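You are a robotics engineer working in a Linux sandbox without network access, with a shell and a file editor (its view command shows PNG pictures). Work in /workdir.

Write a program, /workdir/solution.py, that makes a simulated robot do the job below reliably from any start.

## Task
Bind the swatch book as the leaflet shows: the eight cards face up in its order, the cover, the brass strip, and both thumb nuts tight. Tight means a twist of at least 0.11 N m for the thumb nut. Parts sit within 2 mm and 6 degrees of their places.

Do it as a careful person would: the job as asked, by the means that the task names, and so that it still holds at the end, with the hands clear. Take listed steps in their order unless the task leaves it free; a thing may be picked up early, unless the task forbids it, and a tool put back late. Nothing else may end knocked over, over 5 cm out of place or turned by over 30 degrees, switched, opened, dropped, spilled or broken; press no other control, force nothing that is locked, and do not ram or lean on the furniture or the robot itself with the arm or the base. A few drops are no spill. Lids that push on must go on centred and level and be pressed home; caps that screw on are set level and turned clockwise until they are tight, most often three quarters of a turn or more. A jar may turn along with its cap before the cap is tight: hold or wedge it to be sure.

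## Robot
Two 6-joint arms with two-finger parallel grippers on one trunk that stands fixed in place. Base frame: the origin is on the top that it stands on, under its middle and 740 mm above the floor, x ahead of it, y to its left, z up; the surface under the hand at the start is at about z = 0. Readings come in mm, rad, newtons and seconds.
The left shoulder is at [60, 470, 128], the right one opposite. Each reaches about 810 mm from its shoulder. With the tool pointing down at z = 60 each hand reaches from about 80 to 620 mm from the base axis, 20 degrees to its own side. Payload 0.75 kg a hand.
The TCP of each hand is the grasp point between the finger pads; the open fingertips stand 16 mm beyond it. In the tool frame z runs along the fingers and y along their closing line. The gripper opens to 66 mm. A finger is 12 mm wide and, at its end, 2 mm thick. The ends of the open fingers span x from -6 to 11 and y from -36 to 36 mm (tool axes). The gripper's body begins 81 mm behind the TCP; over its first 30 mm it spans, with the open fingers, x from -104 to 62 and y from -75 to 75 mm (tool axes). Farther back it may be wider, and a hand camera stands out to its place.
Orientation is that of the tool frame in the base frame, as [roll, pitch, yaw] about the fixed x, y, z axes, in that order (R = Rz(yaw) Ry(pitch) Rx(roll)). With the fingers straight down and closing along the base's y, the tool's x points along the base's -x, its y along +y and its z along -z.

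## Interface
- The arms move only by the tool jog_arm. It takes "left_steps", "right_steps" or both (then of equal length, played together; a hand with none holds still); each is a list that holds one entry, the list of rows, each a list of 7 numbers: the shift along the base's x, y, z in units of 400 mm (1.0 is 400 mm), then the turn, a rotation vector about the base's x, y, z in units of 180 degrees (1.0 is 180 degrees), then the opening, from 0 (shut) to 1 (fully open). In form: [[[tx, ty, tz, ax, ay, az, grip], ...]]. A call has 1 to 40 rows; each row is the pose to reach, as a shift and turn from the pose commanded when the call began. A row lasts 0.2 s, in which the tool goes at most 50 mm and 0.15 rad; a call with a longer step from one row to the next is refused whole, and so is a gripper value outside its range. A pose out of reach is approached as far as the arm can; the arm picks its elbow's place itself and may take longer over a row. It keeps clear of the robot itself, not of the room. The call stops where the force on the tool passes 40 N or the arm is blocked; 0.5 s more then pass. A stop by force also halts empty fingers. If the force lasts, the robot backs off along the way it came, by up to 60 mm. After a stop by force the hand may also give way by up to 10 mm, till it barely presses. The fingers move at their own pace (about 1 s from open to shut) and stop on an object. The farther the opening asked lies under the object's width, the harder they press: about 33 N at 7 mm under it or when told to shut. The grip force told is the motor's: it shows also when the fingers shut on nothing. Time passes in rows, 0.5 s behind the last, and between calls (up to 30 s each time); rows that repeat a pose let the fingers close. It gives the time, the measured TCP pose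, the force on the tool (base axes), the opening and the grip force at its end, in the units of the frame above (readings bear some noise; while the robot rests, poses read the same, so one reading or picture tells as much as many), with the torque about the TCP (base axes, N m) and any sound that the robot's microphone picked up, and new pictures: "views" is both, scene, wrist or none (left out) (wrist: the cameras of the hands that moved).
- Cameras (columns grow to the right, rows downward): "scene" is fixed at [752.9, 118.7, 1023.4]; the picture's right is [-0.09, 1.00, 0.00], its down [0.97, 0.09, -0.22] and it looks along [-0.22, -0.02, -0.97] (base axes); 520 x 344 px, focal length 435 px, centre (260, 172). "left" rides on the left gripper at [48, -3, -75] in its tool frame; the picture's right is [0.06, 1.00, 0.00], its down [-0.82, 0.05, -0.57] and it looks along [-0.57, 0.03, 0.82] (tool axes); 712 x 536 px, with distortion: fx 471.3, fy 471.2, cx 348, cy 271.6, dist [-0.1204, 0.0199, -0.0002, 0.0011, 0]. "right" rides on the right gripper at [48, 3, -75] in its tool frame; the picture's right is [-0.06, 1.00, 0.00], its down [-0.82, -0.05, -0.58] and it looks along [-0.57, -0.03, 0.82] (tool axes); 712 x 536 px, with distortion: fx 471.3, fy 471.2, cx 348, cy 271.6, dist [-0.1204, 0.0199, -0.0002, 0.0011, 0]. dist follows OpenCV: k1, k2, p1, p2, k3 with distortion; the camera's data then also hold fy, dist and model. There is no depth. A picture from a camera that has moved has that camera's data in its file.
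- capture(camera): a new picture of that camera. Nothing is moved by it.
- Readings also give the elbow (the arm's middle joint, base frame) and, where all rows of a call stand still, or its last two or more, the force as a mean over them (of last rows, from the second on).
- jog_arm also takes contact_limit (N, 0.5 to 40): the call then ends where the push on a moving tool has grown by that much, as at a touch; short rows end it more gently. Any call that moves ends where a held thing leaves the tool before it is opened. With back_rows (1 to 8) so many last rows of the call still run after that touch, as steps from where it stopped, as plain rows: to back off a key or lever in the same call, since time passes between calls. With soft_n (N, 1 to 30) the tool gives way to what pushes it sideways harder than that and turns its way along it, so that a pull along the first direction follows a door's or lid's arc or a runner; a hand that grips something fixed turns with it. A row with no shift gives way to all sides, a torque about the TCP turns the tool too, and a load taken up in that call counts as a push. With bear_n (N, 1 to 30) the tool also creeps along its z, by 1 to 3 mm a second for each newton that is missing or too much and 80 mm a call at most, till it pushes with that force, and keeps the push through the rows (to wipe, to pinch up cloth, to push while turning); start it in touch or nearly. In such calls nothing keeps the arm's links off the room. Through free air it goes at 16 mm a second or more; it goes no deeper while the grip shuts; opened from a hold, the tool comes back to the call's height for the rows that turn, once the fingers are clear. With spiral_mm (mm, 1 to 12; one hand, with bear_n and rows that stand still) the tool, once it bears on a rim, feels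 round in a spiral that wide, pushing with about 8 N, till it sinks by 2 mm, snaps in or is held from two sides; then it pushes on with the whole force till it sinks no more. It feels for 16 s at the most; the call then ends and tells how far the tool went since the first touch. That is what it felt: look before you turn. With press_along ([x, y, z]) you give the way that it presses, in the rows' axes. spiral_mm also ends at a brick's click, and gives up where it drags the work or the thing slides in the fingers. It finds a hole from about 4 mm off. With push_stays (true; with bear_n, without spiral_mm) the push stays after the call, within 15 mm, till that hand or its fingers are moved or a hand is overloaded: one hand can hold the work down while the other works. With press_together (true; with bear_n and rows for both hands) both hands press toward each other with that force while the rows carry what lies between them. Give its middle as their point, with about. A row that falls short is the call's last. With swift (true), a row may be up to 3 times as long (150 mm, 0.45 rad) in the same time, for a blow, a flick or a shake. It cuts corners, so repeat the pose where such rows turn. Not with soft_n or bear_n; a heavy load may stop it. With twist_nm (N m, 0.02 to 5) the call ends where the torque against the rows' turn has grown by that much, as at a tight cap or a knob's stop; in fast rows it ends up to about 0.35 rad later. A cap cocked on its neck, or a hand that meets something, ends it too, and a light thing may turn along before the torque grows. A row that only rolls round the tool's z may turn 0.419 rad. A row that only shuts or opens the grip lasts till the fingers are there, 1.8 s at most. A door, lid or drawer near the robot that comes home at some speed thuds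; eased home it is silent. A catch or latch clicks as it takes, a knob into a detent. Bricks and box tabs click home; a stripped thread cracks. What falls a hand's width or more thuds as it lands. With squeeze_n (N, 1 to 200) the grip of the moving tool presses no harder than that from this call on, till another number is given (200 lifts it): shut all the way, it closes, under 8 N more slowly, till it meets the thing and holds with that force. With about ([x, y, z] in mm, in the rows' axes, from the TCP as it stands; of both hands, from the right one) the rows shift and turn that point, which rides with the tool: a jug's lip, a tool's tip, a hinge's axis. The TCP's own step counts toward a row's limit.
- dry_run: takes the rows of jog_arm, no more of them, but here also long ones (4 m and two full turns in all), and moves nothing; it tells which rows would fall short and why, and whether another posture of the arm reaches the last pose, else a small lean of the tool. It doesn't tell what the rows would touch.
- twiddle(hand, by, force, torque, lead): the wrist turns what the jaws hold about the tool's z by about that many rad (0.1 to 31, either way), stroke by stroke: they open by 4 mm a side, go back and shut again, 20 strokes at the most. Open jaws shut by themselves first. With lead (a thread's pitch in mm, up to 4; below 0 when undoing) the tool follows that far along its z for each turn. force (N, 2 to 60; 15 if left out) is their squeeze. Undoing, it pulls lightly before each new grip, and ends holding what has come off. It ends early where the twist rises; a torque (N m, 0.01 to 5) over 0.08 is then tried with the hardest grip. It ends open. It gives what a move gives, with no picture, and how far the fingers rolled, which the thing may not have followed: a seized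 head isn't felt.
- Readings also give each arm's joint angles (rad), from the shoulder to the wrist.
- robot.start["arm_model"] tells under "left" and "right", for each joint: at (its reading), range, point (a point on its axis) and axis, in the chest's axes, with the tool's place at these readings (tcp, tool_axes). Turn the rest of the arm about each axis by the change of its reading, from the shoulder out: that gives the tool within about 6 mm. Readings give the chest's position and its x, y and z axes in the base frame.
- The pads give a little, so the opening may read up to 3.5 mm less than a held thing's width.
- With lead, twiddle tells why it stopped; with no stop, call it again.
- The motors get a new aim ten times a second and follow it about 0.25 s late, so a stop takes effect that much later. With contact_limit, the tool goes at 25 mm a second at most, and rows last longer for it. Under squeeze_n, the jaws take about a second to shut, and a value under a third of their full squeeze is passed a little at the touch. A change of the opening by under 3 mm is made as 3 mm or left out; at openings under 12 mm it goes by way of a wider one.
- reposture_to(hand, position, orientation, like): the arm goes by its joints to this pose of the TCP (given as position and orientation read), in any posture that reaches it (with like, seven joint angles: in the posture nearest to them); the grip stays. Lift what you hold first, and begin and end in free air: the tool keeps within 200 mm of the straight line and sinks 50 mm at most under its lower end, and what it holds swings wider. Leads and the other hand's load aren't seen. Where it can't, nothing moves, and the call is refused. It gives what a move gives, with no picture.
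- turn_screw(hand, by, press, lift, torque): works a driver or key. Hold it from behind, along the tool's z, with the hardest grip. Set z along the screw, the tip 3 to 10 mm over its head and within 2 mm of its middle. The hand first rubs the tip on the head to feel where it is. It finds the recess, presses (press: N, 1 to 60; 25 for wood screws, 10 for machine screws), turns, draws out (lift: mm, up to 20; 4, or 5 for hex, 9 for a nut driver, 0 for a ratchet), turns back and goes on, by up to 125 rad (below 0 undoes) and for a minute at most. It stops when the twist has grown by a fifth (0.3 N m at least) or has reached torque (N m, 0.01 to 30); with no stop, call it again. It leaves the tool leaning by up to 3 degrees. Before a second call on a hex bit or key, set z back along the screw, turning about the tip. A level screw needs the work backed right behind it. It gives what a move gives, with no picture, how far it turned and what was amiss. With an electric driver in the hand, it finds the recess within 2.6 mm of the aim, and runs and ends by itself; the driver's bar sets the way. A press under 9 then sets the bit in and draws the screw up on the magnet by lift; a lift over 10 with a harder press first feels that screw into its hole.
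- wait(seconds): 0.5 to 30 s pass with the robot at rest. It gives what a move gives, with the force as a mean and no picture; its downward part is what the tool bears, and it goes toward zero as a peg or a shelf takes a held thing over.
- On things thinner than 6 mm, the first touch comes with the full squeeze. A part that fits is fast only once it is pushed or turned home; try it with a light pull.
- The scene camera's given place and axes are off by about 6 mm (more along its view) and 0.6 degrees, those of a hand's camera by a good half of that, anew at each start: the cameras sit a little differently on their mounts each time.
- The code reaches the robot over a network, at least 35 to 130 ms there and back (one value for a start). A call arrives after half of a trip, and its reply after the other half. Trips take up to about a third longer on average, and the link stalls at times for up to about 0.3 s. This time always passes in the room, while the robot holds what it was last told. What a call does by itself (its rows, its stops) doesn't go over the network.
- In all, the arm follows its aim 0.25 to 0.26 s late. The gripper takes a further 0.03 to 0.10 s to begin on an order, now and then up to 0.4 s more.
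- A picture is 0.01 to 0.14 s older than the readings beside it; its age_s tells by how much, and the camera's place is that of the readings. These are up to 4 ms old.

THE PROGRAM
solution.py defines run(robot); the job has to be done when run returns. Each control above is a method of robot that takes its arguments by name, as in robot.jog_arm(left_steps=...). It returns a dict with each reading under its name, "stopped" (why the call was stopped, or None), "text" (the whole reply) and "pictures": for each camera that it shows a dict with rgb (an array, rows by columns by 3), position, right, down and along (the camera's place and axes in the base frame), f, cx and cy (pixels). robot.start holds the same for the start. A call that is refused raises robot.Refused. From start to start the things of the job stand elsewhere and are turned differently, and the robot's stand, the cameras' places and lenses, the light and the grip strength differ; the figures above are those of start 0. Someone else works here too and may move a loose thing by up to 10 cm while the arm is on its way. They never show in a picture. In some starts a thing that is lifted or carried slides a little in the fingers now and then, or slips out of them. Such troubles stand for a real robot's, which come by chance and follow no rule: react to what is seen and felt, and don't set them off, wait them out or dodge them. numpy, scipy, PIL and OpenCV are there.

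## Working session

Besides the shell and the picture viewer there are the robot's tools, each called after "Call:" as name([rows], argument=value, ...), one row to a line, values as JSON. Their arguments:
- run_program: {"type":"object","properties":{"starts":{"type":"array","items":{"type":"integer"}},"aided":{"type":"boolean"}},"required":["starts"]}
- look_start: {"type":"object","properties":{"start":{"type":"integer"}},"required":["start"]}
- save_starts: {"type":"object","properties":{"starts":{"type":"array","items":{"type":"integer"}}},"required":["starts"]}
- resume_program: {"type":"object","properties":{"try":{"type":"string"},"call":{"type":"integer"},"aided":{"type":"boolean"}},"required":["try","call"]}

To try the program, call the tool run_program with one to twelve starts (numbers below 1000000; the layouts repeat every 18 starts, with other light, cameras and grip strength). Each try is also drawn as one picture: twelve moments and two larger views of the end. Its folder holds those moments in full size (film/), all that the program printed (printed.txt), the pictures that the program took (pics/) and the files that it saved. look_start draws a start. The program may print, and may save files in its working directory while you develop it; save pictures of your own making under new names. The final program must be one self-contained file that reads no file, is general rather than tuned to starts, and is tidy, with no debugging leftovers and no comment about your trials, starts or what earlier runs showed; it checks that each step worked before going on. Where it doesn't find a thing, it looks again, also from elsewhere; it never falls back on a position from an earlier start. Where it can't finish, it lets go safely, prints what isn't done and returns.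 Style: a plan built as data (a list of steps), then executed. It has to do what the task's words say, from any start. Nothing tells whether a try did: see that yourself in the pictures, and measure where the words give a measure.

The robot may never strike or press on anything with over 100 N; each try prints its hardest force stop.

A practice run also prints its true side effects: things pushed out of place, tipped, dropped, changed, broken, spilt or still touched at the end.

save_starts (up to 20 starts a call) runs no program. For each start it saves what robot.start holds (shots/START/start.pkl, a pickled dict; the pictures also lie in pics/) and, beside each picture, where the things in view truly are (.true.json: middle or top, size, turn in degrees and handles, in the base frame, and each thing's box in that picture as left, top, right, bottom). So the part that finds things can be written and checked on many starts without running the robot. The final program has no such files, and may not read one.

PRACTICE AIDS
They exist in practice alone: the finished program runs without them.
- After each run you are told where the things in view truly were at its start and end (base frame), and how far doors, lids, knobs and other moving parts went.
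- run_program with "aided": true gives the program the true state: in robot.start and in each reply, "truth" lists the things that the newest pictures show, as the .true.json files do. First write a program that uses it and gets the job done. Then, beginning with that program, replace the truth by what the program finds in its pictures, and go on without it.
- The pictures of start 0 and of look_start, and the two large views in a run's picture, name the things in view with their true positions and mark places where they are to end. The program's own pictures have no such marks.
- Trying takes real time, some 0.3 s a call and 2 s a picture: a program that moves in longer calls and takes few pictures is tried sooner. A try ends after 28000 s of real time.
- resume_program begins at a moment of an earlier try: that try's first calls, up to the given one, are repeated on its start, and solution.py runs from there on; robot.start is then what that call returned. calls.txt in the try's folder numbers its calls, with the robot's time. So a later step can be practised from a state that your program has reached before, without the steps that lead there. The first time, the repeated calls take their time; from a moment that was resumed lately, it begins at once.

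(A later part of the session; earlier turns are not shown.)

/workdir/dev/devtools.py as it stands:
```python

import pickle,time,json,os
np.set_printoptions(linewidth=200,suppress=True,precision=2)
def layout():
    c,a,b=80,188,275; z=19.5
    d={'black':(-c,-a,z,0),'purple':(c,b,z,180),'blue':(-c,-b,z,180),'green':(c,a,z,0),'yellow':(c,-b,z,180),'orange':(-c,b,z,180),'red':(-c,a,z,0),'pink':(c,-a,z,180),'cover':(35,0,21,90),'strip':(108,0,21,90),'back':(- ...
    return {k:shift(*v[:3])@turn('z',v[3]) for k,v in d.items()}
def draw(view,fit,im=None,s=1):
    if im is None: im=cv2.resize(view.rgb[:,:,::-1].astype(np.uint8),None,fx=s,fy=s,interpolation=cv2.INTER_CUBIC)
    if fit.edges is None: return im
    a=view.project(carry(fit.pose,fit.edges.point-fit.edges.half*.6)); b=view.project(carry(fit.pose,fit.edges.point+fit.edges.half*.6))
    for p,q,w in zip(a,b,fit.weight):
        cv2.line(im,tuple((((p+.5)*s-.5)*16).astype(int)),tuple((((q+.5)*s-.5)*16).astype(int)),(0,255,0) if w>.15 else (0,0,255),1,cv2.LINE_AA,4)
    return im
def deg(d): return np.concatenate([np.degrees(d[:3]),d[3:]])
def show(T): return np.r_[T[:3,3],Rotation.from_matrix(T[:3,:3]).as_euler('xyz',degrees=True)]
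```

```bash
cd /workdir/dev; wc -l p*_*.py devtools.py log.py; cat p1_math.py p2_vision.py p3_model.py
```

```text
   90 p1_math.py
  252 p2_vision.py
  167 p3_model.py
   61 p4_kin.py
  242 p5_arm.py
  153 p6_survey.py
  179 p7_bench.py
  141 p8_route.py
  183 p9_skills.py
   73 pa_plan.py
   16 devtools.py
   84 log.py
 1641 total
import itertools
import math
from dataclasses import dataclass

import cv2
import numpy as np
from numpy.linalg import inv as inverse
from scipy.spatial.transform import Rotation


# ---------------------------------------------------------------------------
# Rigid transforms (4 x 4, millimetres)
# ---------------------------------------------------------------------------

def frame(rotation=None, origin=(0, 0, 0)):
    pose = np.eye(4)
    if rotation is not None:
        pose[:3, :3] = rotation
    pose[:3, 3] = origin
    return pose


def framed(axes, origin):
    """The pose with these three axes, squared up."""
    return frame(Rotation.from_matrix(np.array(axes, float).T).as_matrix(), origin)


def shift(x=0.0, y=0.0, z=0.0):
    return frame(origin=(x, y, z))


def turn(axis, degrees):
    return frame(Rotation.from_euler(axis, degrees, degrees=True).as_matrix())


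def twist(step):
    """The pose made of a rotation vector and a shift."""
    return frame(Rotation.from_rotvec(step[:3]).as_matrix(), step[3:])


def untwist(pose):
    return np.concatenate([Rotation.from_matrix(pose[:3, :3]).as_rotvec(), pose[:3, 3]])


def carry(pose, points):
    return np.asarray(points, float) @ pose[:3, :3].T + pose[:3, 3]


def gap(pose, goal):
    """Turn and shift from pose to goal, in the axes that both are given in."""
    spin = Rotation.from_matrix(goal[:3, :3] @ pose[:3, :3].T).as_rotvec()
    return np.concatenate([spin, goal[:3, 3] - pose[:3, 3]])


def displaced(pose, step):
    return frame(Rotation.from_rotvec(step[:3]).as_matrix() @ pose[:3, :3], pose[:3, 3] + step[3:])


def heading(pose):
    return math.degrees(math.atan2(pose[1, 0], pose[0, 0]))


def tilt(pose):
    """Degrees by which the z axis is off the vertical, be it up or down."""
    return math.degrees(math.acos(min(abs(pose[2, 2]), 1.0)))


def raised(pose, by):
    return shift(z=by) @ pose


def spread(degrees, millimetres):
    """Standard deviations of a pose: three angles, then three lengths."""
    return np.concatenate([np.radians(np.broadcast_to(degrees, 3)), np.broadcast_to(millimetres, 3)])


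def ramp(value, low, high):
    return np.clip((value - low) / (high - low), 0.0, 1.0)


def norm(vector):
    return float(np.linalg.norm(vector))


def least_gap(balls, boxes):
    """The room between balls (x, y, z, radius) and boxes (pose of the middle, half sizes); below 0 they overlap."""
    backs, halves = inverse(np.array([pose for pose, _ in boxes])), np.array([half for _, half in boxes])
    beyond = np.abs(balls[:, :3] @ backs[:, :3, :3].transpose(0, 2, 1) + backs[:, None, :3, 3]) - halves[:, None]
    distance = np.linalg.norm(beyond.clip(min=0), axis=2) + beyond.max(2).clip(max=0)
    return float(np.min(distance - balls[:, 3]))


# ---------------------------------------------------------------------------
# Pictures, and fitting edge models to them
# ---------------------------------------------------------------------------

class View:
    """One picture with its lens and its camera's pose."""

    def __init__(self, picture):
        self.rgb = cv2.GaussianBlur(np.asarray(picture["rgb"], np.float32), (0, 0), 0.6)
        self.size = np.array(self.rgb.shape[1::-1])
        self.focal = np.array([picture["f"], picture.get("fy", picture["f"])], float)
        self.centre = np.array([picture["cx"], picture["cy"]], float) - 0.5
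        self.distortion = np.asarray(picture.get("dist", np.zeros(5)), float)
        self.pose = framed([picture["right"], picture["down"], picture["along"]], picture["position"])
        self.blocked = np.zeros(self.rgb.shape[:2], np.uint8)

    def project(self, points):
        """Pixels of points given in the camera's frame."""
        depth = np.maximum(points[..., 2], 1.0)
        x, y = np.clip(points[..., 0] / depth, -3, 3), np.clip(points[..., 1] / depth, -3, 3)
        k1, k2, p1, p2, k3 = self.distortion
        r2 = x * x + y * y
        radial = 1 + r2 * (k1 + r2 * (k2 + r2 * k3))
        u = x * radial + 2 * p1 * x * y + p2 * (r2 + 2 * x * x)
        v = y * radial + p1 * (r2 + 2 * y * y) + 2 * p2 * x * y
        return np.stack([u, v], -1) * self.focal + self.centre

    def pixels(self, points):
        """Pixels of points given in the frame that the camera's pose is given in."""
        return self.project(carry(inverse(self.pose), points))

    def colours(self, pixels):
        flat = pixels.reshape(len(pixels), -1, 2).astype(np.float32)
        found = cv2.remap(self.rgb, flat[..., 0], flat[..., 1], cv2.INTER_LINEAR, borderMode=cv2.BORDER_REPLICATE)
        return found.reshape(*pixels.shape[:-1], 3)

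    def shows(self, pixels, border=5):
        inside = np.all((pixels >= border) & (pixels <= self.size - 1 - border), -1)
        index = np.clip(np.rint(pixels), 0, self.size - 1).astype(int)
        return inside & (self.blocked[index[..., 1], index[..., 0]] == 0)


@dataclass
class Edges:
    """Short pieces of edge: where they are, and what colour step is expected across them."""
    point: np.ndarray
    half: np.ndarray        # half of the piece, along the edge
    out: np.ndarray         # across the edge, from the inner colour to the outer
    contrast: np.ndarray    # log of inner over outer colour
    kind: np.ndarray
    depth: np.ndarray       # height of the side face under the edge

    def __add__(self, other):
        return Edges(*(np.concatenate(pair) for pair in zip(vars(self).values(), vars(other).values())))

    def __getitem__(self, chosen):
        return Edges(*(field[chosen] for field in vars(self).values()))

    def __len__(self):
        return len(self.point)

    def at(self, pose):
        axes = pose[:3, :3].T
        return Edges(carry(pose, self.point), self.half @ axes, self.out @ axes, self.contrast, self.kind, self.depth)


# A step between known colours; a rim that shows against anything; a thin bright line;
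# the rim of a block, of use only where its side is hidden; the rim of a hole.
STEP, RIM, LINE, BLOCK, HOLE = range(5)


def contrast_of(inner, outer):
    return np.log(np.asarray(inner, float) + 10) - np.log(np.asarray(outer, float) + 10)


def path(corners, contrast=(0, 0, 0), kind=STEP, depth=0.0, piece=6.0, margin=1.0, up=(0, 0, 1)):
    """Edges along a polyline that has the inner colour on its left, seen from above."""
    corners = np.asarray(corners, float)
    points, halves, outs = [], [], []
    for start, end in zip(corners, corners[1:]):
        length = norm(end - start)
        along = (end - start) / length
        count = max(1, round((length - 2 * margin) / piece))
        size = (length - 2 * margin) / count
        points += [start + along * (margin + size * (i + 0.5)) for i in range(count)]
        halves += [along * size * 0.45] * count
        outs += [np.cross(along, up)] * count
    count = len(points)
    return Edges(np.array(points), np.array(halves), np.array(outs), np.tile(np.asarray(contrast, float), (count, 1)),
                 np.full(count, kind), np.full(count, float(depth)))


def rectangle(xs, ys, z, contrast, **style):
    (x0, x1), (y0, y1) = sorted(xs), sorted(ys)
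    return path([(x0, y0, z), (x1, y0, z), (x1, y1, z), (x0, y1, z), (x0, y0, z)], contrast, **style)


def circle(x, y, z, radius, contrast, count=12, **style):
    angles = np.linspace(0, 2 * math.pi, count + 1)
    reach = radius / math.cos(math.pi / count) ** 0.67
    corners = np.column_stack([x + reach * np.cos(angles), y + reach * np.sin(angles), np.full(count + 1, z)])
    return path(corners, contrast, piece=99.0, margin=0.0, **style)


def behind_boxes(points, eye, boxes):
    """Which points are hidden from the eye by boxes, each given as (pose of its middle, half sizes)."""
    hidden = np.zeros(len(points), bool)
    for pose, half in boxes:
        back = inverse(pose)
        start = carry(back, eye)
        ray = carry(back, points) - start
        ray[np.abs(ray) < 1e-9] = 1e-9
        first, second = (-np.asarray(half) - start) / ray, (np.asarray(half) - start) / ray
        enter, leave = np.minimum(first, second).max(1), np.maximum(first, second).min(1)
        hidden |= (enter < leave) & (leave > 0) & ((1 - enter) * np.linalg.norm(ray, axis=1) > 1.5)
    return hidden


def visible_edges(view, edges, pose, boxes):
    """The pieces that the camera sees when the model has this pose in the camera's frame."""
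    eye = inverse(pose)[:3, 3]
    facing = np.sum(edges.out * (eye - edges.point), 1) > 0
    edges = edges[~(facing & (edges.kind == BLOCK)) & ~(~facing & (edges.kind == HOLE))]
    facing = np.sum(edges.out * (eye - edges.point), 1) > 0
    edges.point = edges.point - np.outer(edges.depth * facing, (0, 0, 1))
    sight = edges.point - eye
    plane = np.cross(sight, edges.half)
    across = np.abs(np.sum(plane * edges.out, 1)) / np.linalg.norm(plane, axis=1) / np.linalg.norm(sight, axis=1)
    seen = (edges.kind != LINE) | (across * view.focal[0] > 1.2)
    for end in (edges.point - edges.half, edges.point + edges.half):
        local = carry(pose, end)
        seen &= (local[:, 2] > 15) & view.shows(view.project(local))
        seen &= ~behind_boxes(end, eye, boxes)
    return edges[seen]


def edge_evidence(view, edges, pose, reach):
    """Searches across each piece. Gives its pixel, its normal, and per pixel of offset a score and a fine offset."""
    pixel = view.project(carry(pose, edges.point))
    along = view.project(carry(pose, edges.point + edges.half)) - pixel
    normal = np.column_stack([along[:, 1], -along[:, 0]])
    normal /= np.maximum(np.linalg.norm(normal, axis=1, keepdims=True), 1e-9)
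    outward = view.project(carry(pose, edges.point + edges.out)) - pixel
    normal *= np.where(np.sum(normal * outward, 1) < 0, -1, 1)[:, None]

    pad = 6
    offsets = np.arange(-reach - pad, reach + pad + 1)
    across = pixel[:, None] + offsets[None, :, None] * normal[:, None]
    profile = view.colours(across[:, :, None] + np.linspace(-1, 1, 7)[:, None] * along[:, None, None]).mean(2)

    def near(by):
        return profile[:, pad - 1 + by:profile.shape[1] - pad + 1 + by]

    inner, outer = (near(-2) + near(-3)) / 2, (near(2) + near(3)) / 2
    step = np.log(inner + 10) - np.log(outer + 10)
    step -= 0.4 * step.mean(2, keepdims=True)
    wanted = edges.contrast - 0.4 * edges.contrast.mean(1, keepdims=True)
    size, wanted_size = np.linalg.norm(step, axis=2), np.linalg.norm(wanted, axis=1)[:, None]
    likeness = np.sum(step * wanted[:, None], 2) / np.maximum(size * wanted_size, 1e-6)
    score = ramp(likeness, 0.45, 0.8) * ramp(size, 0.05, np.clip(0.3 * wanted_size, 0.12, 0.3))
    score = np.where((edges.kind == RIM)[:, None], np.maximum(score, 0.5 * ramp(size, 0.08, 0.3)), score)
    strength = np.linalg.norm(near(-1) - near(1), axis=2)

    lines = edges.kind == LINE
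    if lines.any():
        left, right = (near(-4) + near(-5))[lines] / 2, (near(4) + near(5))[lines] / 2
        level = (left + right).mean(2) / 2 + 10
        ridge = ((near(-1) + 2 * near(0) + near(1))[lines].mean(2) / 4 + 10) / level - 1
        even = np.abs(left - right).max(2) / level
        teal = np.log((left + right)[..., 1] + 20) - np.log((left + right)[..., 0] + 20)
        score[lines] = (0.6 * ramp(ridge - even / 3, 0.008, 0.028) * ramp(ridge, 0.25, 0.15)
                        * ramp(even, 0.16, 0.08) * ramp(teal, 0.05, 0.11))
        strength[lines] = ridge

    before, middle, after = strength[:, :-2], strength[:, 1:-1], strength[:, 2:]
    peak = (middle > before) & (middle >= after)
    fine = np.clip(0.5 * (before - after) / np.minimum(before - 2 * middle + after, -1e-9), -0.5, 0.5)
    score = score[:, 1:-1] * peak * view.shows(across[:, pad:-pad], 3)
    return pixel, normal, score, offsets[pad:-pad] + fine


def sensitivity(view, points, normal, pose, pivot):
    """Pixels that each piece moves across itself per unit of turn and shift in the pivot's frame."""
    local = carry(inverse(pivot) @ pose, points)
    base = view.project(carry(pivot, local))
    units = [1e-4] * 3 + [1e-2] * 3
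    moved = [view.project(carry(pivot @ twist(np.eye(6)[i] * units[i]), local)) for i in range(6)]
    return np.column_stack([np.sum((moved[i] - base) * normal, 1) / units[i] for i in range(6)])


def best_step(score, slopes, sigma, reach, offset):
    """The small motion that lays most pieces on edges: a random search that narrows."""
    chance = np.random.default_rng(1)
    rows = np.arange(len(score))[None] * (score.shape[1] + 2)
    pixels = np.sqrt(np.mean((slopes * sigma) ** 2, 0))
    blur = max(2.0, reach / 9)
    steps = chance.normal(size=(4000, 6)) * sigma * chance.uniform(0.2, 1.3, (4000, 1))
    while True:
        kernel = np.exp(-0.5 * (np.arange(-round(2.5 * blur), round(2.5 * blur) + 1) / blur) ** 2)
        wide = cv2.filter2D(score.astype(np.float32), -1, kernel[None].astype(np.float32), borderType=cv2.BORDER_CONSTANT)
        wide = np.minimum(wide, score.max(1, keepdims=True))
        wide = np.pad(wide - wide.mean(1, keepdims=True), ((0, 0), (1, 1))).astype(np.float32).ravel()
        index = np.clip(np.rint(steps @ slopes.T) + reach + 1, 0, 2 * reach + 2).astype(np.int32)
        merit = wide[index + rows].sum(1) - 0.3 * np.sum(((steps + offset) / sigma) ** 2, 1)
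        best = steps[np.argsort(-merit)[:60]]
        if blur < 1.6:
            return best[0]
        scatter = np.minimum(0.5 * sigma, 0.7 * blur / np.maximum(pixels, 1e-9) * sigma)
        information = slopes.T @ slopes / len(slopes) / (0.6 * blur) ** 2 + np.diag(1 / (0.4 * sigma) ** 2)
        loose = chance.normal(size=(720, 6)) @ inverse(np.linalg.cholesky(information))
        tight = chance.normal(size=(720, 6)) * scatter
        steps = np.concatenate([best, np.tile(best, (12, 1)) + loose, np.tile(best, (12, 1)) + tight])
        blur *= 0.75


@dataclass
class Fit:
    pose: np.ndarray        # of the model, in the camera's frame
    covariance: np.ndarray  # of turn and shift in the pivot's frame
    found: float            # pieces that lie on an edge
    share: float            # their share of the pieces in view
    edges: Edges = None
    weight: np.ndarray = None


def fit_edges(view, edges, guess, pivot, sigma, boxes=(), reach=40):
    """Lays a model on the picture. The guess is off by about sigma, in the pivot's frame (both in the camera's)."""
    pose, covariance = guess, np.diag(sigma ** 2)
    searches = [size for size in (reach, reach // 2) if size > 8]
    for size in searches + [6, 4, 3, 3]:
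        seen = visible_edges(view, edges, pose, boxes)
        if len(seen) < 6:
            return Fit(guess, np.diag(sigma ** 2), 0.0, 0.0)
        _, normal, score, offsets = edge_evidence(view, seen, pose, size)
        slopes = sensitivity(view, seen.point, normal, pose, pivot)
        moved = untwist(inverse(pivot) @ pose @ inverse(guess) @ pivot)
        if size in searches:
            step = best_step(score, slopes, sigma, size, moved)
        else:
            choice = np.argmax(score * np.exp(-0.5 * (offsets / (0.6 * size)) ** 2), 1)
            rows = np.arange(len(seen))
            miss, trust = offsets[rows, choice], score[rows, choice]
            step = np.zeros(6)
            for limit in (1.2 * size, 0.8 * size, 0.6 * size):
                weight = trust * np.clip(1 - ((miss - slopes @ step) / limit) ** 2, 0, 1) ** 2
                covariance = inverse((slopes.T * weight) @ slopes + np.diag(1 / sigma ** 2))
                step = covariance @ ((slopes.T * weight) @ miss - moved / sigma ** 2)
        pose = pivot @ twist(step) @ inverse(pivot) @ pose
    found = float(np.sum(weight > 0.15))
    return Fit(pose, covariance, found, found / len(seen), seen, weight)


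# ---------------------------------------------------------------------------
# The kit. The board's frame lies on the table under its middle, x across it
# from the jig to the rails. A part's frame lies in the middle of its upper
# face; on a plate x runs along it and y toward its holes.
# ---------------------------------------------------------------------------

MAT, WOOD, TABLE, WHITE, DARK = (79, 99, 104), (180, 152, 115), (143, 116, 93), (240, 242, 248), (25, 30, 32)
BROWN, BRASS, RUBBER = (116, 94, 83), (139, 117, 47), (45, 47, 55)
CARD_COLOURS = {"black": (56, 63, 73), "purple": (118, 79, 207), "blue": (68, 106, 242), "green": (55, 164, 100),
                "yellow": (252, 233, 70), "orange": (249, 153, 72), "red": (214, 72, 76), "pink": (250, 153, 214)}
LEAFLET_ORDER = ["black", "purple", "blue", "green", "yellow", "orange", "red", "pink", "cover", "strip"]

MAT_HALF, MAT_Z, REST_Z = (150.86, 315.9), 9.4, 17.0
BOARD_HALF = (155.0, 320.0)
JIG = shift(-75, 0, REST_Z) @ turn("z", 90)
CARD_RESTS = [shift(x, side * y, REST_Z) for x in (-80, 80) for side in (-1, 1) for y in (188, 275)]
HOLE_X, HOLE_Y, POST_HEIGHT, THREAD_START, PITCH = 40.0, 18.0, 38.4, 32.6, 0.8
NUT_SIZE = (20.0, 20.0, 13.0)
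LEAFLET_SIZE, LEAFLET_SLOPE = (297.0, 420.0), 63.2
LABEL, SWATCH, TITLE = ((-58.2, 58.2), (-21.2, 5.2)), ((22.2, 53.3), (-16.9, 0.75)), ((-40.2, 40.2), (-20.2, 2.1))


def board_model():
    """The edges that are fixed to the board, and the boxes that stand on it."""
    wood = contrast_of(WOOD, MAT)
    edges = rectangle((-MAT_HALF[0], MAT_HALF[0]), (-MAT_HALF[1], MAT_HALF[1]), MAT_Z - 0.3, -wood, piece=10.0)
    for x in np.arange(-138.78, 148, 20):
        edges += path([(x, -312, MAT_Z), (x, 312, MAT_Z)], kind=LINE, piece=12.0)
    for y in np.arange(-303.84, 313, 20):
        edges += path([(-147, y, MAT_Z), (147, y, MAT_Z)], kind=LINE, piece=12.0)
    boxes = []
    for side in (-1, 1):
        for end in (-1, 1):
            corner = [(29.5, 45.1), (38.9, 45.1), (38.9, 77.0), (8.2, 77.0), (8.2, 67.5)]
            corner = [(JIG[0, 3] + side * x, end * y, 14.8) for x, y in corner][::side * end]
            edges += path(corner, wood, kind=BLOCK, piece=4.0, margin=1.5)
            boxes.append((shift(JIG[0, 3] + side * 34, end * 61, 12), (5, 16, 3)))
            boxes.append((shift(JIG[0, 3] + side * 23.5, end * 72, 12), (15.5, 5, 3)))
        edges += rectangle((3.5, 124.7), (side * 21.1, side * 28.9), REST_Z, wood, kind=BLOCK, piece=5.0, margin=1.5)
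        boxes.append((shift(64, side * 25, 13), (61, 4, 4)))
        for rest in CARD_RESTS:
            edges += rectangle((side * 26, side * 34), (-20, 20), 0, wood, kind=BLOCK, piece=5.0, margin=1.5).at(rest)
            boxes.append((rest @ shift(side * 30, 0, -4), (4, 20, 4)))
    return edges, boxes


def post_edges(eye, above):
    """The outlines of the back's two posts from a height upward, as they look from a point of the back's frame."""
    pieces = []
    for x in (-HOLE_X, HOLE_X):
        sight = np.array([x, HOLE_Y, POST_HEIGHT]) - eye
        away, slant = math.atan2(sight[1], sight[0]), norm(sight[:2]) / abs(sight[2])
        for side in (-1, 1):
            out = np.array([math.cos(away + side * math.pi / 2), math.sin(away + side * math.pi / 2), 0])
            for z in np.arange(POST_HEIGHT - 4, above + 1, -max(2.0, 1 / max(slant, 0.01))):
                pieces.append(((x, HOLE_Y, z) + out * (2.5 if z > POST_HEIGHT - 11.5 else 2.2), (0, 0, 0.9), out))
        for angle in np.radians(np.arange(-80, 81, 20)):
            out = np.array([math.cos(away + angle), math.sin(away + angle), 0])
            radius, z = (1.3, POST_HEIGHT) if 3 * slant * math.cos(angle) > 1.2 else (2.5, POST_HEIGHT - 3)
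            pieces.append(((x, HOLE_Y, z) + out * radius, np.cross((0, 0, 0.3), out), out))
    count = len(pieces)
    return Edges(*map(np.array, zip(*pieces)), np.tile(contrast_of(BRASS, MAT), (count, 1)), np.full(count, RIM), np.zeros(count))


@dataclass(eq=False)
class Part:
    name: str
    size: tuple
    colour: tuple
    edges: Edges
    pose: np.ndarray = None     # on the board, where it was last seen
    seat: np.ndarray = None     # on the back, once it has been put there

    @property
    def is_nut(self):
        return self.size == NUT_SIZE

    def box(self, pose=None):
        return (self.pose if pose is None else pose) @ shift(z=-self.size[2] / 2), np.array(self.size) / 2

    def underside(self):
        """Points round the lower face."""
        x, y = np.array(self.size[:2]) / 2
        if self.is_nut:
            return np.array([(x * math.cos(angle), y * math.sin(angle), -self.size[2]) for angle in np.arange(12) * math.pi / 6])
        return np.array([(along, across, -self.size[2]) for along in np.linspace(-x, x, 9) for across in (-y, 0, y)])


def plate(name):
    colour = CARD_COLOURS.get(name, BRASS if name == "strip" else BROWN)
    size = {"back": (134, 58, 8.0), "cover": (130, 54, 4.0), "strip": (130, 16, 4.0)}.get(name, (130, 54, 2.4))
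    edges = rectangle((-size[0] / 2, size[0] / 2), (-size[1] / 2, size[1] / 2), 0, contrast_of(colour, MAT),
                      kind=RIM, depth=size[2], piece=5.0)
    printed = contrast_of(WHITE, colour)
    if name == "cover":
        edges += rectangle(*TITLE, 0, printed, piece=4.0)
    if name in CARD_COLOURS:
        edges += rectangle(*LABEL, 0, printed, piece=4.0) + rectangle(*SWATCH, 0, -printed, piece=4.0, margin=3.0)
    if name not in ("black", "back"):
        for x in (-HOLE_X, HOLE_X):
            edges += circle(x, 0 if name == "strip" else HOLE_Y, 0, 3.2, contrast_of(DARK, colour), kind=HOLE)
    return Part(name, size, colour, edges)


def nut_hole(kind):
    return circle(0, 0, 0, 2.85, contrast_of((40, 30, 15), BRASS), count=16, kind=kind)


def thumb_nut(name):
    face = circle(0, 0, 0, 9.27, contrast_of((190, 160, 65), (75, 80, 60)), count=32, kind=RIM)
    return Part(name, NUT_SIZE, BRASS, face + nut_hole(RIM))


# ---------------------------------------------------------------------------
# The hand, in the tool's frame
# ---------------------------------------------------------------------------

FULL_OPENING = 66.0
TIP_CORNERS = np.array([(7.2, 0, 16.25), (-1.9, 0, 16.25)])
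MOUNTS = {"left": twist(np.r_[np.radians([-28.072, -26.445, 83.608]), 47.986, -2.845, -74.185]),
          "right": twist(np.r_[np.radians([-26.834, -28.531, 90.198]), 48.028, 2.871, -74.510])}


def on_finger(points, side, width):
    """Points given outward from a pad, on the finger of that side."""
    return (np.asarray(points, float) + (0, width / 2, 0)) * (1, side, 1)


def finger_edges(width):
    lines = [(TIP_CORNERS, (0.12, 0.88), 6, (0, -1, 0)),
             ([TIP_CORNERS[1], (-20.17, 5.09, -33.6)], (0.03, 1.05), 24, (0, -1, 0)),
             ([(8.07, 1.81, 16.25), (15.95, 19.52, -23.6)], (0.03, 0.8), 16, (1, 0, 0))]
    pieces = []
    for side in (-1, 1):
        for ends, (first, last), count, out in lines:
            start, end = on_finger(ends, side, width)
            places = np.linspace(first, last, 2 * count + 1)[1::2]
            rows = [(end - start) * (last - first) / count * 0.45, np.multiply(out, (1, side, 1)),
                    contrast_of(RUBBER, (100, 110, 115))]
            pieces.append(Edges(start + np.outer(places, end - start), *(np.tile(row, (count, 1)) for row in rows),
                                np.full(count, RIM), np.zeros(count)))
    return sum(pieces[1:], pieces[0])


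def finger_mask(view, mount, width):
    hull = [(8, 0, 16.5), (-2, 0, 16.5), (-22, 5, -36), (-22, 40, -50), (16, 19.5, -23.6), (20, 60, -40), (8.5, 2, 16.5)]
    mask = np.zeros_like(view.blocked)
    for side in (-1, 1):
        pixels = view.project(carry(inverse(mount), on_finger(hull, side, width)))
        cv2.fillConvexPoly(mask, cv2.convexHull(pixels.astype(np.int32)), 1)
    return cv2.dilate(mask, np.ones((7, 7), np.uint8))


def hand_balls(*widths):
    """Balls that cover the hand with its fingers at these openings."""
    finger = np.array([(x, y, 16.25 - 50 * up, 0.5 + 5 * up) for up in (0, 0.1, 0.25, 0.5, 0.8, 1.1, 1.5)
                       for x in np.linspace(-1.9 - 18 * up, 7.2 + 10 * up, 3) for y in (5 * up, 1.8 + 22 * up)])
    fingers = [np.column_stack([on_finger(finger[:, :3], side, width), finger[:, 3]]) for side in (-1, 1) for width in widths]
    rail = [(x, y, -86, 20) for x in (-12, 12) for y in np.linspace(-60, 60, 7)]
    block = [(x, y, z, 27) for x, z in ((-95, -112), (-75, -122)) for y in (-12, 12)]
    return np.vstack(fingers + rail + block + [(52, 0, -83, 18), (35, 0, -85, 12), (-12, 0, -115, 38), (-10, 0, -155, 42)])


def balls_at(pose, balls):
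    return np.column_stack([carry(pose, balls[:, :3]), balls[:, 3]])
```

```bash
cd /workdir/dev; cat p4_kin.py p5_arm.py
```

```text
# ---------------------------------------------------------------------------
# Arms
# ---------------------------------------------------------------------------

JOINTS = [0, 1, 3, 4, 5, 6]
DOWN = turn("y", 180)


class Chain:
    """The kinematics of one arm, in the base frame."""

    def __init__(self, model, chest):
        self.home = np.array(model["at"], float)[JOINTS]
        self.limits = np.array(model["range"], float)[JOINTS]
        self.points = carry(chest, np.array(model["point"], float)[JOINTS])
        axes = np.array(model["axis"], float)[JOINTS] @ chest[:3, :3].T
        self.axes = axes / np.linalg.norm(axes, axis=1, keepdims=True)
        self.tool = chest @ framed(model["tool_axes"], model["tcp"])
        self.wrist = carry(inverse(self.tool), self.points[4])
        self.length = norm(self.points[2] - self.points[1]) + norm(self.points[4] - self.points[2])

    def links(self, joints):
        """The tool's pose, and each joint's axis and point."""
        pose, axes, points = np.eye(4), [], []
        spins = Rotation.from_rotvec(self.axes * (joints - self.home)[:, None]).as_matrix()
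        for axis, point, spin in zip(self.axes, self.points, spins):
            axes.append(pose[:3, :3] @ axis)
            points.append(carry(pose, point))
            pose = pose @ frame(spin, point - spin @ point)
        return pose @ self.tool, np.array(axes), np.array(points)

    def forward(self, joints):
        return self.links(joints)[0]

    def jacobian(self, joints):
        pose, axes, points = self.links(joints)
        return pose, np.vstack([axes.T, np.cross(axes, pose[:3, 3] - points).T])

    def rough(self, goal):
        """A posture with the elbow up and the hand down that faces the goal."""
        joints = np.array([0.0, 0.3, 1.0, 0.0, 1.7, 0.0])
        _, axes, points = self.links(joints)
        now, wanted = points[4] - points[1], carry(goal, (0, 0, -200)) - points[1]
        joints[0] = np.angle(complex(*wanted[:2]) / complex(*now[:2])) * np.sign(axes[0][2])
        pose, axes, _ = self.links(joints)
        joints[5] = np.angle(complex(*goal[:2, 1]) / complex(*pose[:2, 1])) * np.sign(axes[5][2])
        return joints

    def solve(self, goal, near):
        """Joint angles for a pose, starting from the given ones; None where it is out of reach."""
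        joints, scale = np.array(near, float), np.array([200.0] * 3 + [1.0] * 3)
        for _ in range(60):
            pose, jacobian = self.jacobian(joints)
            miss, jacobian = gap(pose, goal) * scale, jacobian * scale[:, None]
            if norm(miss) < 0.005:
                return joints
            step = np.linalg.solve(jacobian.T @ jacobian + np.eye(6) * min(norm(miss), 20.0) ** 2, jacobian.T @ miss)
            joints = np.clip(joints + step * min(1.0, 0.4 / max(norm(step), 1e-9)), *self.limits.T)
        return None


class Setback(Exception):
    """A step did not work; it may be tried again."""


class Arm:
    """One arm in the board's frame. It learns from its camera by how much its readings are off."""

    # Doubts about where the arm stands, about the zeros of its joints, and about where its fingers sit.
    PRIOR = np.concatenate([spread(1.0, 10), np.radians([2, 3, 3, 4, 4, 4]), spread(0.5, 1.0)])
    SLACK = np.array([4.5, 11.0, 6.0, 3.0, 2.0, 3.0]) * 1e-3

    def __init__(self, robot, hand):
        start = robot.start
        self.robot, self.hand, self.board = robot, hand, np.eye(4)
        chest = framed(start["chest axes"], start["chest position"])
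        self.chain = Chain(start["arm_model"][hand], chest)
        self.errors, self.covariance, self.sightings = np.zeros(18), np.diag(self.PRIOR ** 2), []
        self.opening, self.lag = FULL_OPENING, np.zeros(6)
        self.held, self.grip = None, None       # a part, and its pose in the hand
        self.note(start)
        self.aim = self.chain.forward(self.joints)      # the commanded pose; the hand hangs somewhat under it
        fingers = fit_edges(View(start["pictures"][hand]), finger_edges(self.width), inverse(MOUNTS[hand]), np.eye(4),
                            spread(0.35, 4), reach=60)
        self.mount = inverse(fingers.pose)

    def note(self, reply):
        spin = Rotation.from_euler("xyz", reply[f"{self.hand}_orientation"]).as_matrix()
        coarse = np.array(reply[f"{self.hand}_joint angles"], float)[JOINTS]
        fine = self.chain.solve(frame(spin, reply[f"{self.hand}_position"]), coarse)
        self.joints = fine if fine is not None and norm(fine - coarse) < 0.03 else coarse
        self.width = float(reply[f"{self.hand}_width"])
        return reply

    # Where the hand truly is

    def place_board(self, board):
        moved = inverse(board) @ self.board
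        if norm(untwist(moved) / spread(0.4, 1.5)) > 1:
            self.board = board
            self.sightings = [(joints, moved @ seen, noise) for joints, seen, noise in self.sightings]

    @property
    def stand(self):
        shoulder = shift(*self.chain.points[1])
        return inverse(self.board) @ shoulder @ twist(self.errors[:6]) @ inverse(shoulder)

    @property
    def pose(self):
        return self.pose_at(self.joints)

    def pose_at(self, joints):
        return self.stand @ self.chain.forward(joints + self.errors[6:12]) @ twist(self.errors[12:])

    def joints_for(self, pose, near=None):
        goal = inverse(self.stand) @ pose @ inverse(twist(self.errors[12:]))
        near = self.chain.rough(goal) if near is None else near + self.errors[6:12]
        joints = self.chain.solve(goal, near)
        return None if joints is None else joints - self.errors[6:12]

    @property
    def shoulder(self):
        return carry(self.stand, self.chain.points[1])

    def stretch(self, pose):
        """The share of its full length that the arm needs for this pose."""
        return norm(carry(pose, self.chain.wrist) - self.shoulder) / self.chain.length

    def link_balls(self, joints):
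        """Balls that cover the arm. The upper arm runs to a corner behind the elbow."""
        _, axes, points = self.chain.links(joints + self.errors[6:12])
        corner = points[2] + 0.2 * np.cross(points[2] - points[1], axes[1])
        links = [np.linspace((*points[1], 20), (*corner, 20), 16), np.linspace((*points[2], 45), (*points[4], 45), 9)]
        return balls_at(self.stand, np.vstack(links))

    def slopes(self, joints):
        """How each of the errors moves the hand, in its own frame."""
        pose, jacobian = self.chain.jacobian(joints + self.errors[6:12])
        standing = np.eye(6)
        standing[3:, :3] = np.cross(np.eye(3), pose[:3, 3] - self.chain.points[1]).T
        return np.hstack([np.kron(np.eye(2), pose[:3, :3].T) @ np.hstack([standing, jacobian]), np.eye(6)])

    def doubt(self):
        slopes = self.slopes(self.joints)
        return np.sqrt(np.diag(slopes @ self.covariance @ slopes.T))

    def learn(self, pose=None, covariance=None):
        """Fits the errors to the sightings of the hand; those from postures like the present one count most."""
        if pose is not None:
            self.sightings.append((self.joints, pose, covariance))
        nearest = sorted(((norm((joints - self.joints) * (1, 1, 1, 0.5, 0.5, 0.25)), joints, seen, noise)
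                          for joints, seen, noise in self.sightings), key=lambda sighting: sighting[0])[:30]
        for _ in range(6):
            information, pull = np.diag(self.PRIOR ** -2), -self.errors / self.PRIOR ** 2
            for apart, joints, seen, noise in nearest:
                weight = inverse(noise + np.diag(spread(0.08 + 0.5 * apart, 0.2 + 3 * apart) ** 2))
                miss, slopes = untwist(inverse(self.pose_at(joints)) @ seen), self.slopes(joints)
                weight = weight / (1 + miss @ weight @ miss / 12)
                information, pull = information + slopes.T @ weight @ slopes, pull + slopes.T @ weight @ miss
            self.covariance = inverse(information)
            step = self.covariance @ pull
            self.errors = self.errors + step
            if norm(step / self.PRIOR) < 0.01:
                break

    def view(self):
        view = View(self.robot.capture(camera=self.hand)["pictures"][self.hand])
        view.blocked = finger_mask(view, self.mount, self.width)
        view.pose = self.pose @ self.mount
        return view

    # Motion

    def jog(self, steps, **options):
        rows = [[*map(float, step[3:] / 400), *map(float, step[:3] / math.pi), self.opening / FULL_OPENING] for step in steps]
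        reply = self.note(self.robot.jog_arm(**{f"{self.hand}_steps": [rows]}, **options))
        if reply["stopped"]:
            self.aim, self.lag = self.chain.forward(self.joints), np.zeros(6)
            raise Setback(f"the {self.hand} arm was stopped: {reply['stopped']}")
        self.aim = displaced(self.aim, steps[-1])
        return reply

    def settle(self):
        """Makes sure that the commanded pose is the one on record. For free air only."""
        self.note(self.robot.reposture_to(hand=self.hand, position=self.aim[:3, 3].tolist(),
                                          orientation=Rotation.from_matrix(self.aim[:3, :3]).as_euler("xyz").tolist(),
                                          like=np.insert(self.joints, 2, 0.0).tolist()))

    def roll(self, angle, correction, torque=0.3, pace=0.38):
        """Turns the last joint, clockwise as the hand looks. Tells whether it met that torque and stopped.

        The shaking frees the other joints of their friction, so they follow the correction of the pose closely.
        """
        start, before = displaced(self.aim, np.kron(np.eye(2), self.stand[:3, :3].T) @ correction), self.pose
        angles = np.linspace(0, angle, 1 + math.ceil(abs(angle) / pace))
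        self.lag = np.zeros(6)
        try:
            self.jog([gap(self.aim, start @ turn("z", math.degrees(angle))) for angle in angles], twist_nm=torque)
        except Setback as stop:
            if "torque" not in str(stop):
                raise
            self.jog([gap(self.aim, start @ turn("z", heading(inverse(before) @ self.pose)))])
            return True
        return False

    def follow(self, postures, pace):
        """Moves through the postures at about pace mm a row. A joint that turns round first takes up its slack."""
        lag, last = self.lag, self.joints
        aims = [last + lag]
        for joints in postures:
            lead = np.clip(3 * (joints - last) + lag, -self.SLACK, self.SLACK) - lag
            lead = np.where(lead * (joints - last) > 0, lead, 0.0)
            if norm(lead) > 3e-3:
                aims.append(last + lag + lead)
            lag = lag + lead
            span = np.abs(joints - last) @ (600, 600, 450, 250, 250, 250)
            aims += list(np.linspace(last, joints, 1 + max(1, math.ceil(span / pace)))[1:] + lag)
            last = joints
        commanded = self.chain.solve(self.aim, aims[0])
        sag = np.zeros(6) if commanded is None else commanded - aims[0]
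        poses = [self.chain.forward(aim + sag) for aim in aims]
        for first in range(0, len(poses) - 1, 16):
            self.jog([gap(poses[first], pose) for pose in poses[first + 1:first + 17]])
        self.lag = lag

    def line(self, goal, pace=6.0):
        """Moves the hand straight to a pose."""
        start, postures = self.pose, [self.joints]
        whole = gap(start, goal)
        count = max(1, math.ceil(norm(whole[3:]) / 25), math.ceil(norm(whole[:3]) / 0.2))
        for share in np.arange(1, count + 1) / count:
            postures.append(self.reach(displaced(start, whole * share), postures[-1]))
        self.follow(postures[1:], pace)

    def reach(self, pose, near=None):
        joints = self.joints_for(pose, near)
        if joints is None:
            raise Setback(f"the {self.hand} arm cannot reach that far")
        return joints

    def above(self, joints, rise):
        """A posture with the hand that much higher, drawn in so that the arm stretches no farther."""
        pose = self.pose_at(joints)
        out = carry(pose, self.chain.wrist) - self.shoulder
        inward = out[:2] * max(0.0, rise * (out[2] + rise / 2)) / max(out[:2] @ out[:2], 400.0 ** 2)
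        higher = self.joints_for(shift(*-inward, rise) @ pose, joints)
        return joints if higher is None else higher

    def carriage(self):
        """How the three big joints shift the wrist: as the readings count it, and truly."""
        ways = []
        for joints in (self.joints, self.joints + self.errors[6:12]):
            _, axes, points = self.chain.links(joints)
            ways.append(np.cross(axes[:3], points[4] - points[:3]).T)
        return ways[0], self.stand[:3, :3] @ ways[1]

    def nudge(self, by):
        """Shifts the hand a little without turning a big joint round, which its slack would swallow."""
        read, true = self.carriage()
        turns = np.linalg.solve(true, by)
        turns = np.where(turns * self.lag[:3] < 0, 0.0, turns)
        step, count = np.r_[0, 0, 0, read @ turns], math.ceil(norm(by) / 1.5 + 0.01)
        self.jog([step * (row + 1) / count for row in range(count)])

    def come_down(self, goal, within):
        """Comes to a pose from above and aslant, so that each big joint arrives from one side only."""
        joints = self.reach(goal, self.joints)
        sinking = np.sign(self.reach(shift(z=-5) @ goal, joints) - joints)
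        sinking[0] = 1.0 if joints[0] > self.joints[0] else -1.0
        _, axes, points = self.chain.links(joints + self.errors[6:12])
        ways = self.stand[:3, :3] @ np.cross(axes[:3], points[4] - points[:3]).T
        lead_in = -ways @ (sinking[:3] * (0.006, 0.010, 0.012))
        self.line(shift(*2.2 * lead_in) @ goal)
        self.line(shift(*lead_in) @ goal, 3.0)
        self.lag[:3] = sinking[:3] * self.SLACK[:3]
        for _ in range(7):
            miss = goal[:3, 3] - self.pose[:3, 3]
            if norm(miss * (1, 1, 0.4)) < within or miss[2] > 1.5:
                break
            self.nudge(0.6 * miss)

    def sink(self, goal):
        """Lowers the hand to a pose in short steps that correct its course. It does not insist where it is held up."""
        allowed = self.pose[2, 3] - goal[2, 3] + 4
        while allowed > 0.5:
            miss = goal[:3, 3] - self.pose[:3, 3]
            if miss[2] > -0.7:
                break
            drop = min(-miss[2], 5.0, allowed)
            self.nudge((0.6 * miss[0], 0.6 * miss[1], -drop))
            allowed -= drop

    def rise(self, by):
        """Lifts the hand straight out from between things, and then on."""
        self.line(raised(self.pose, min(by, 22)))
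        if by > 22:
            self.follow([self.above(self.joints, by - 22)], 15.0)

    def set_opening(self, opening, **options):
        self.opening = float(opening)
        return self.jog([np.zeros(6)] * 3, **options)
```

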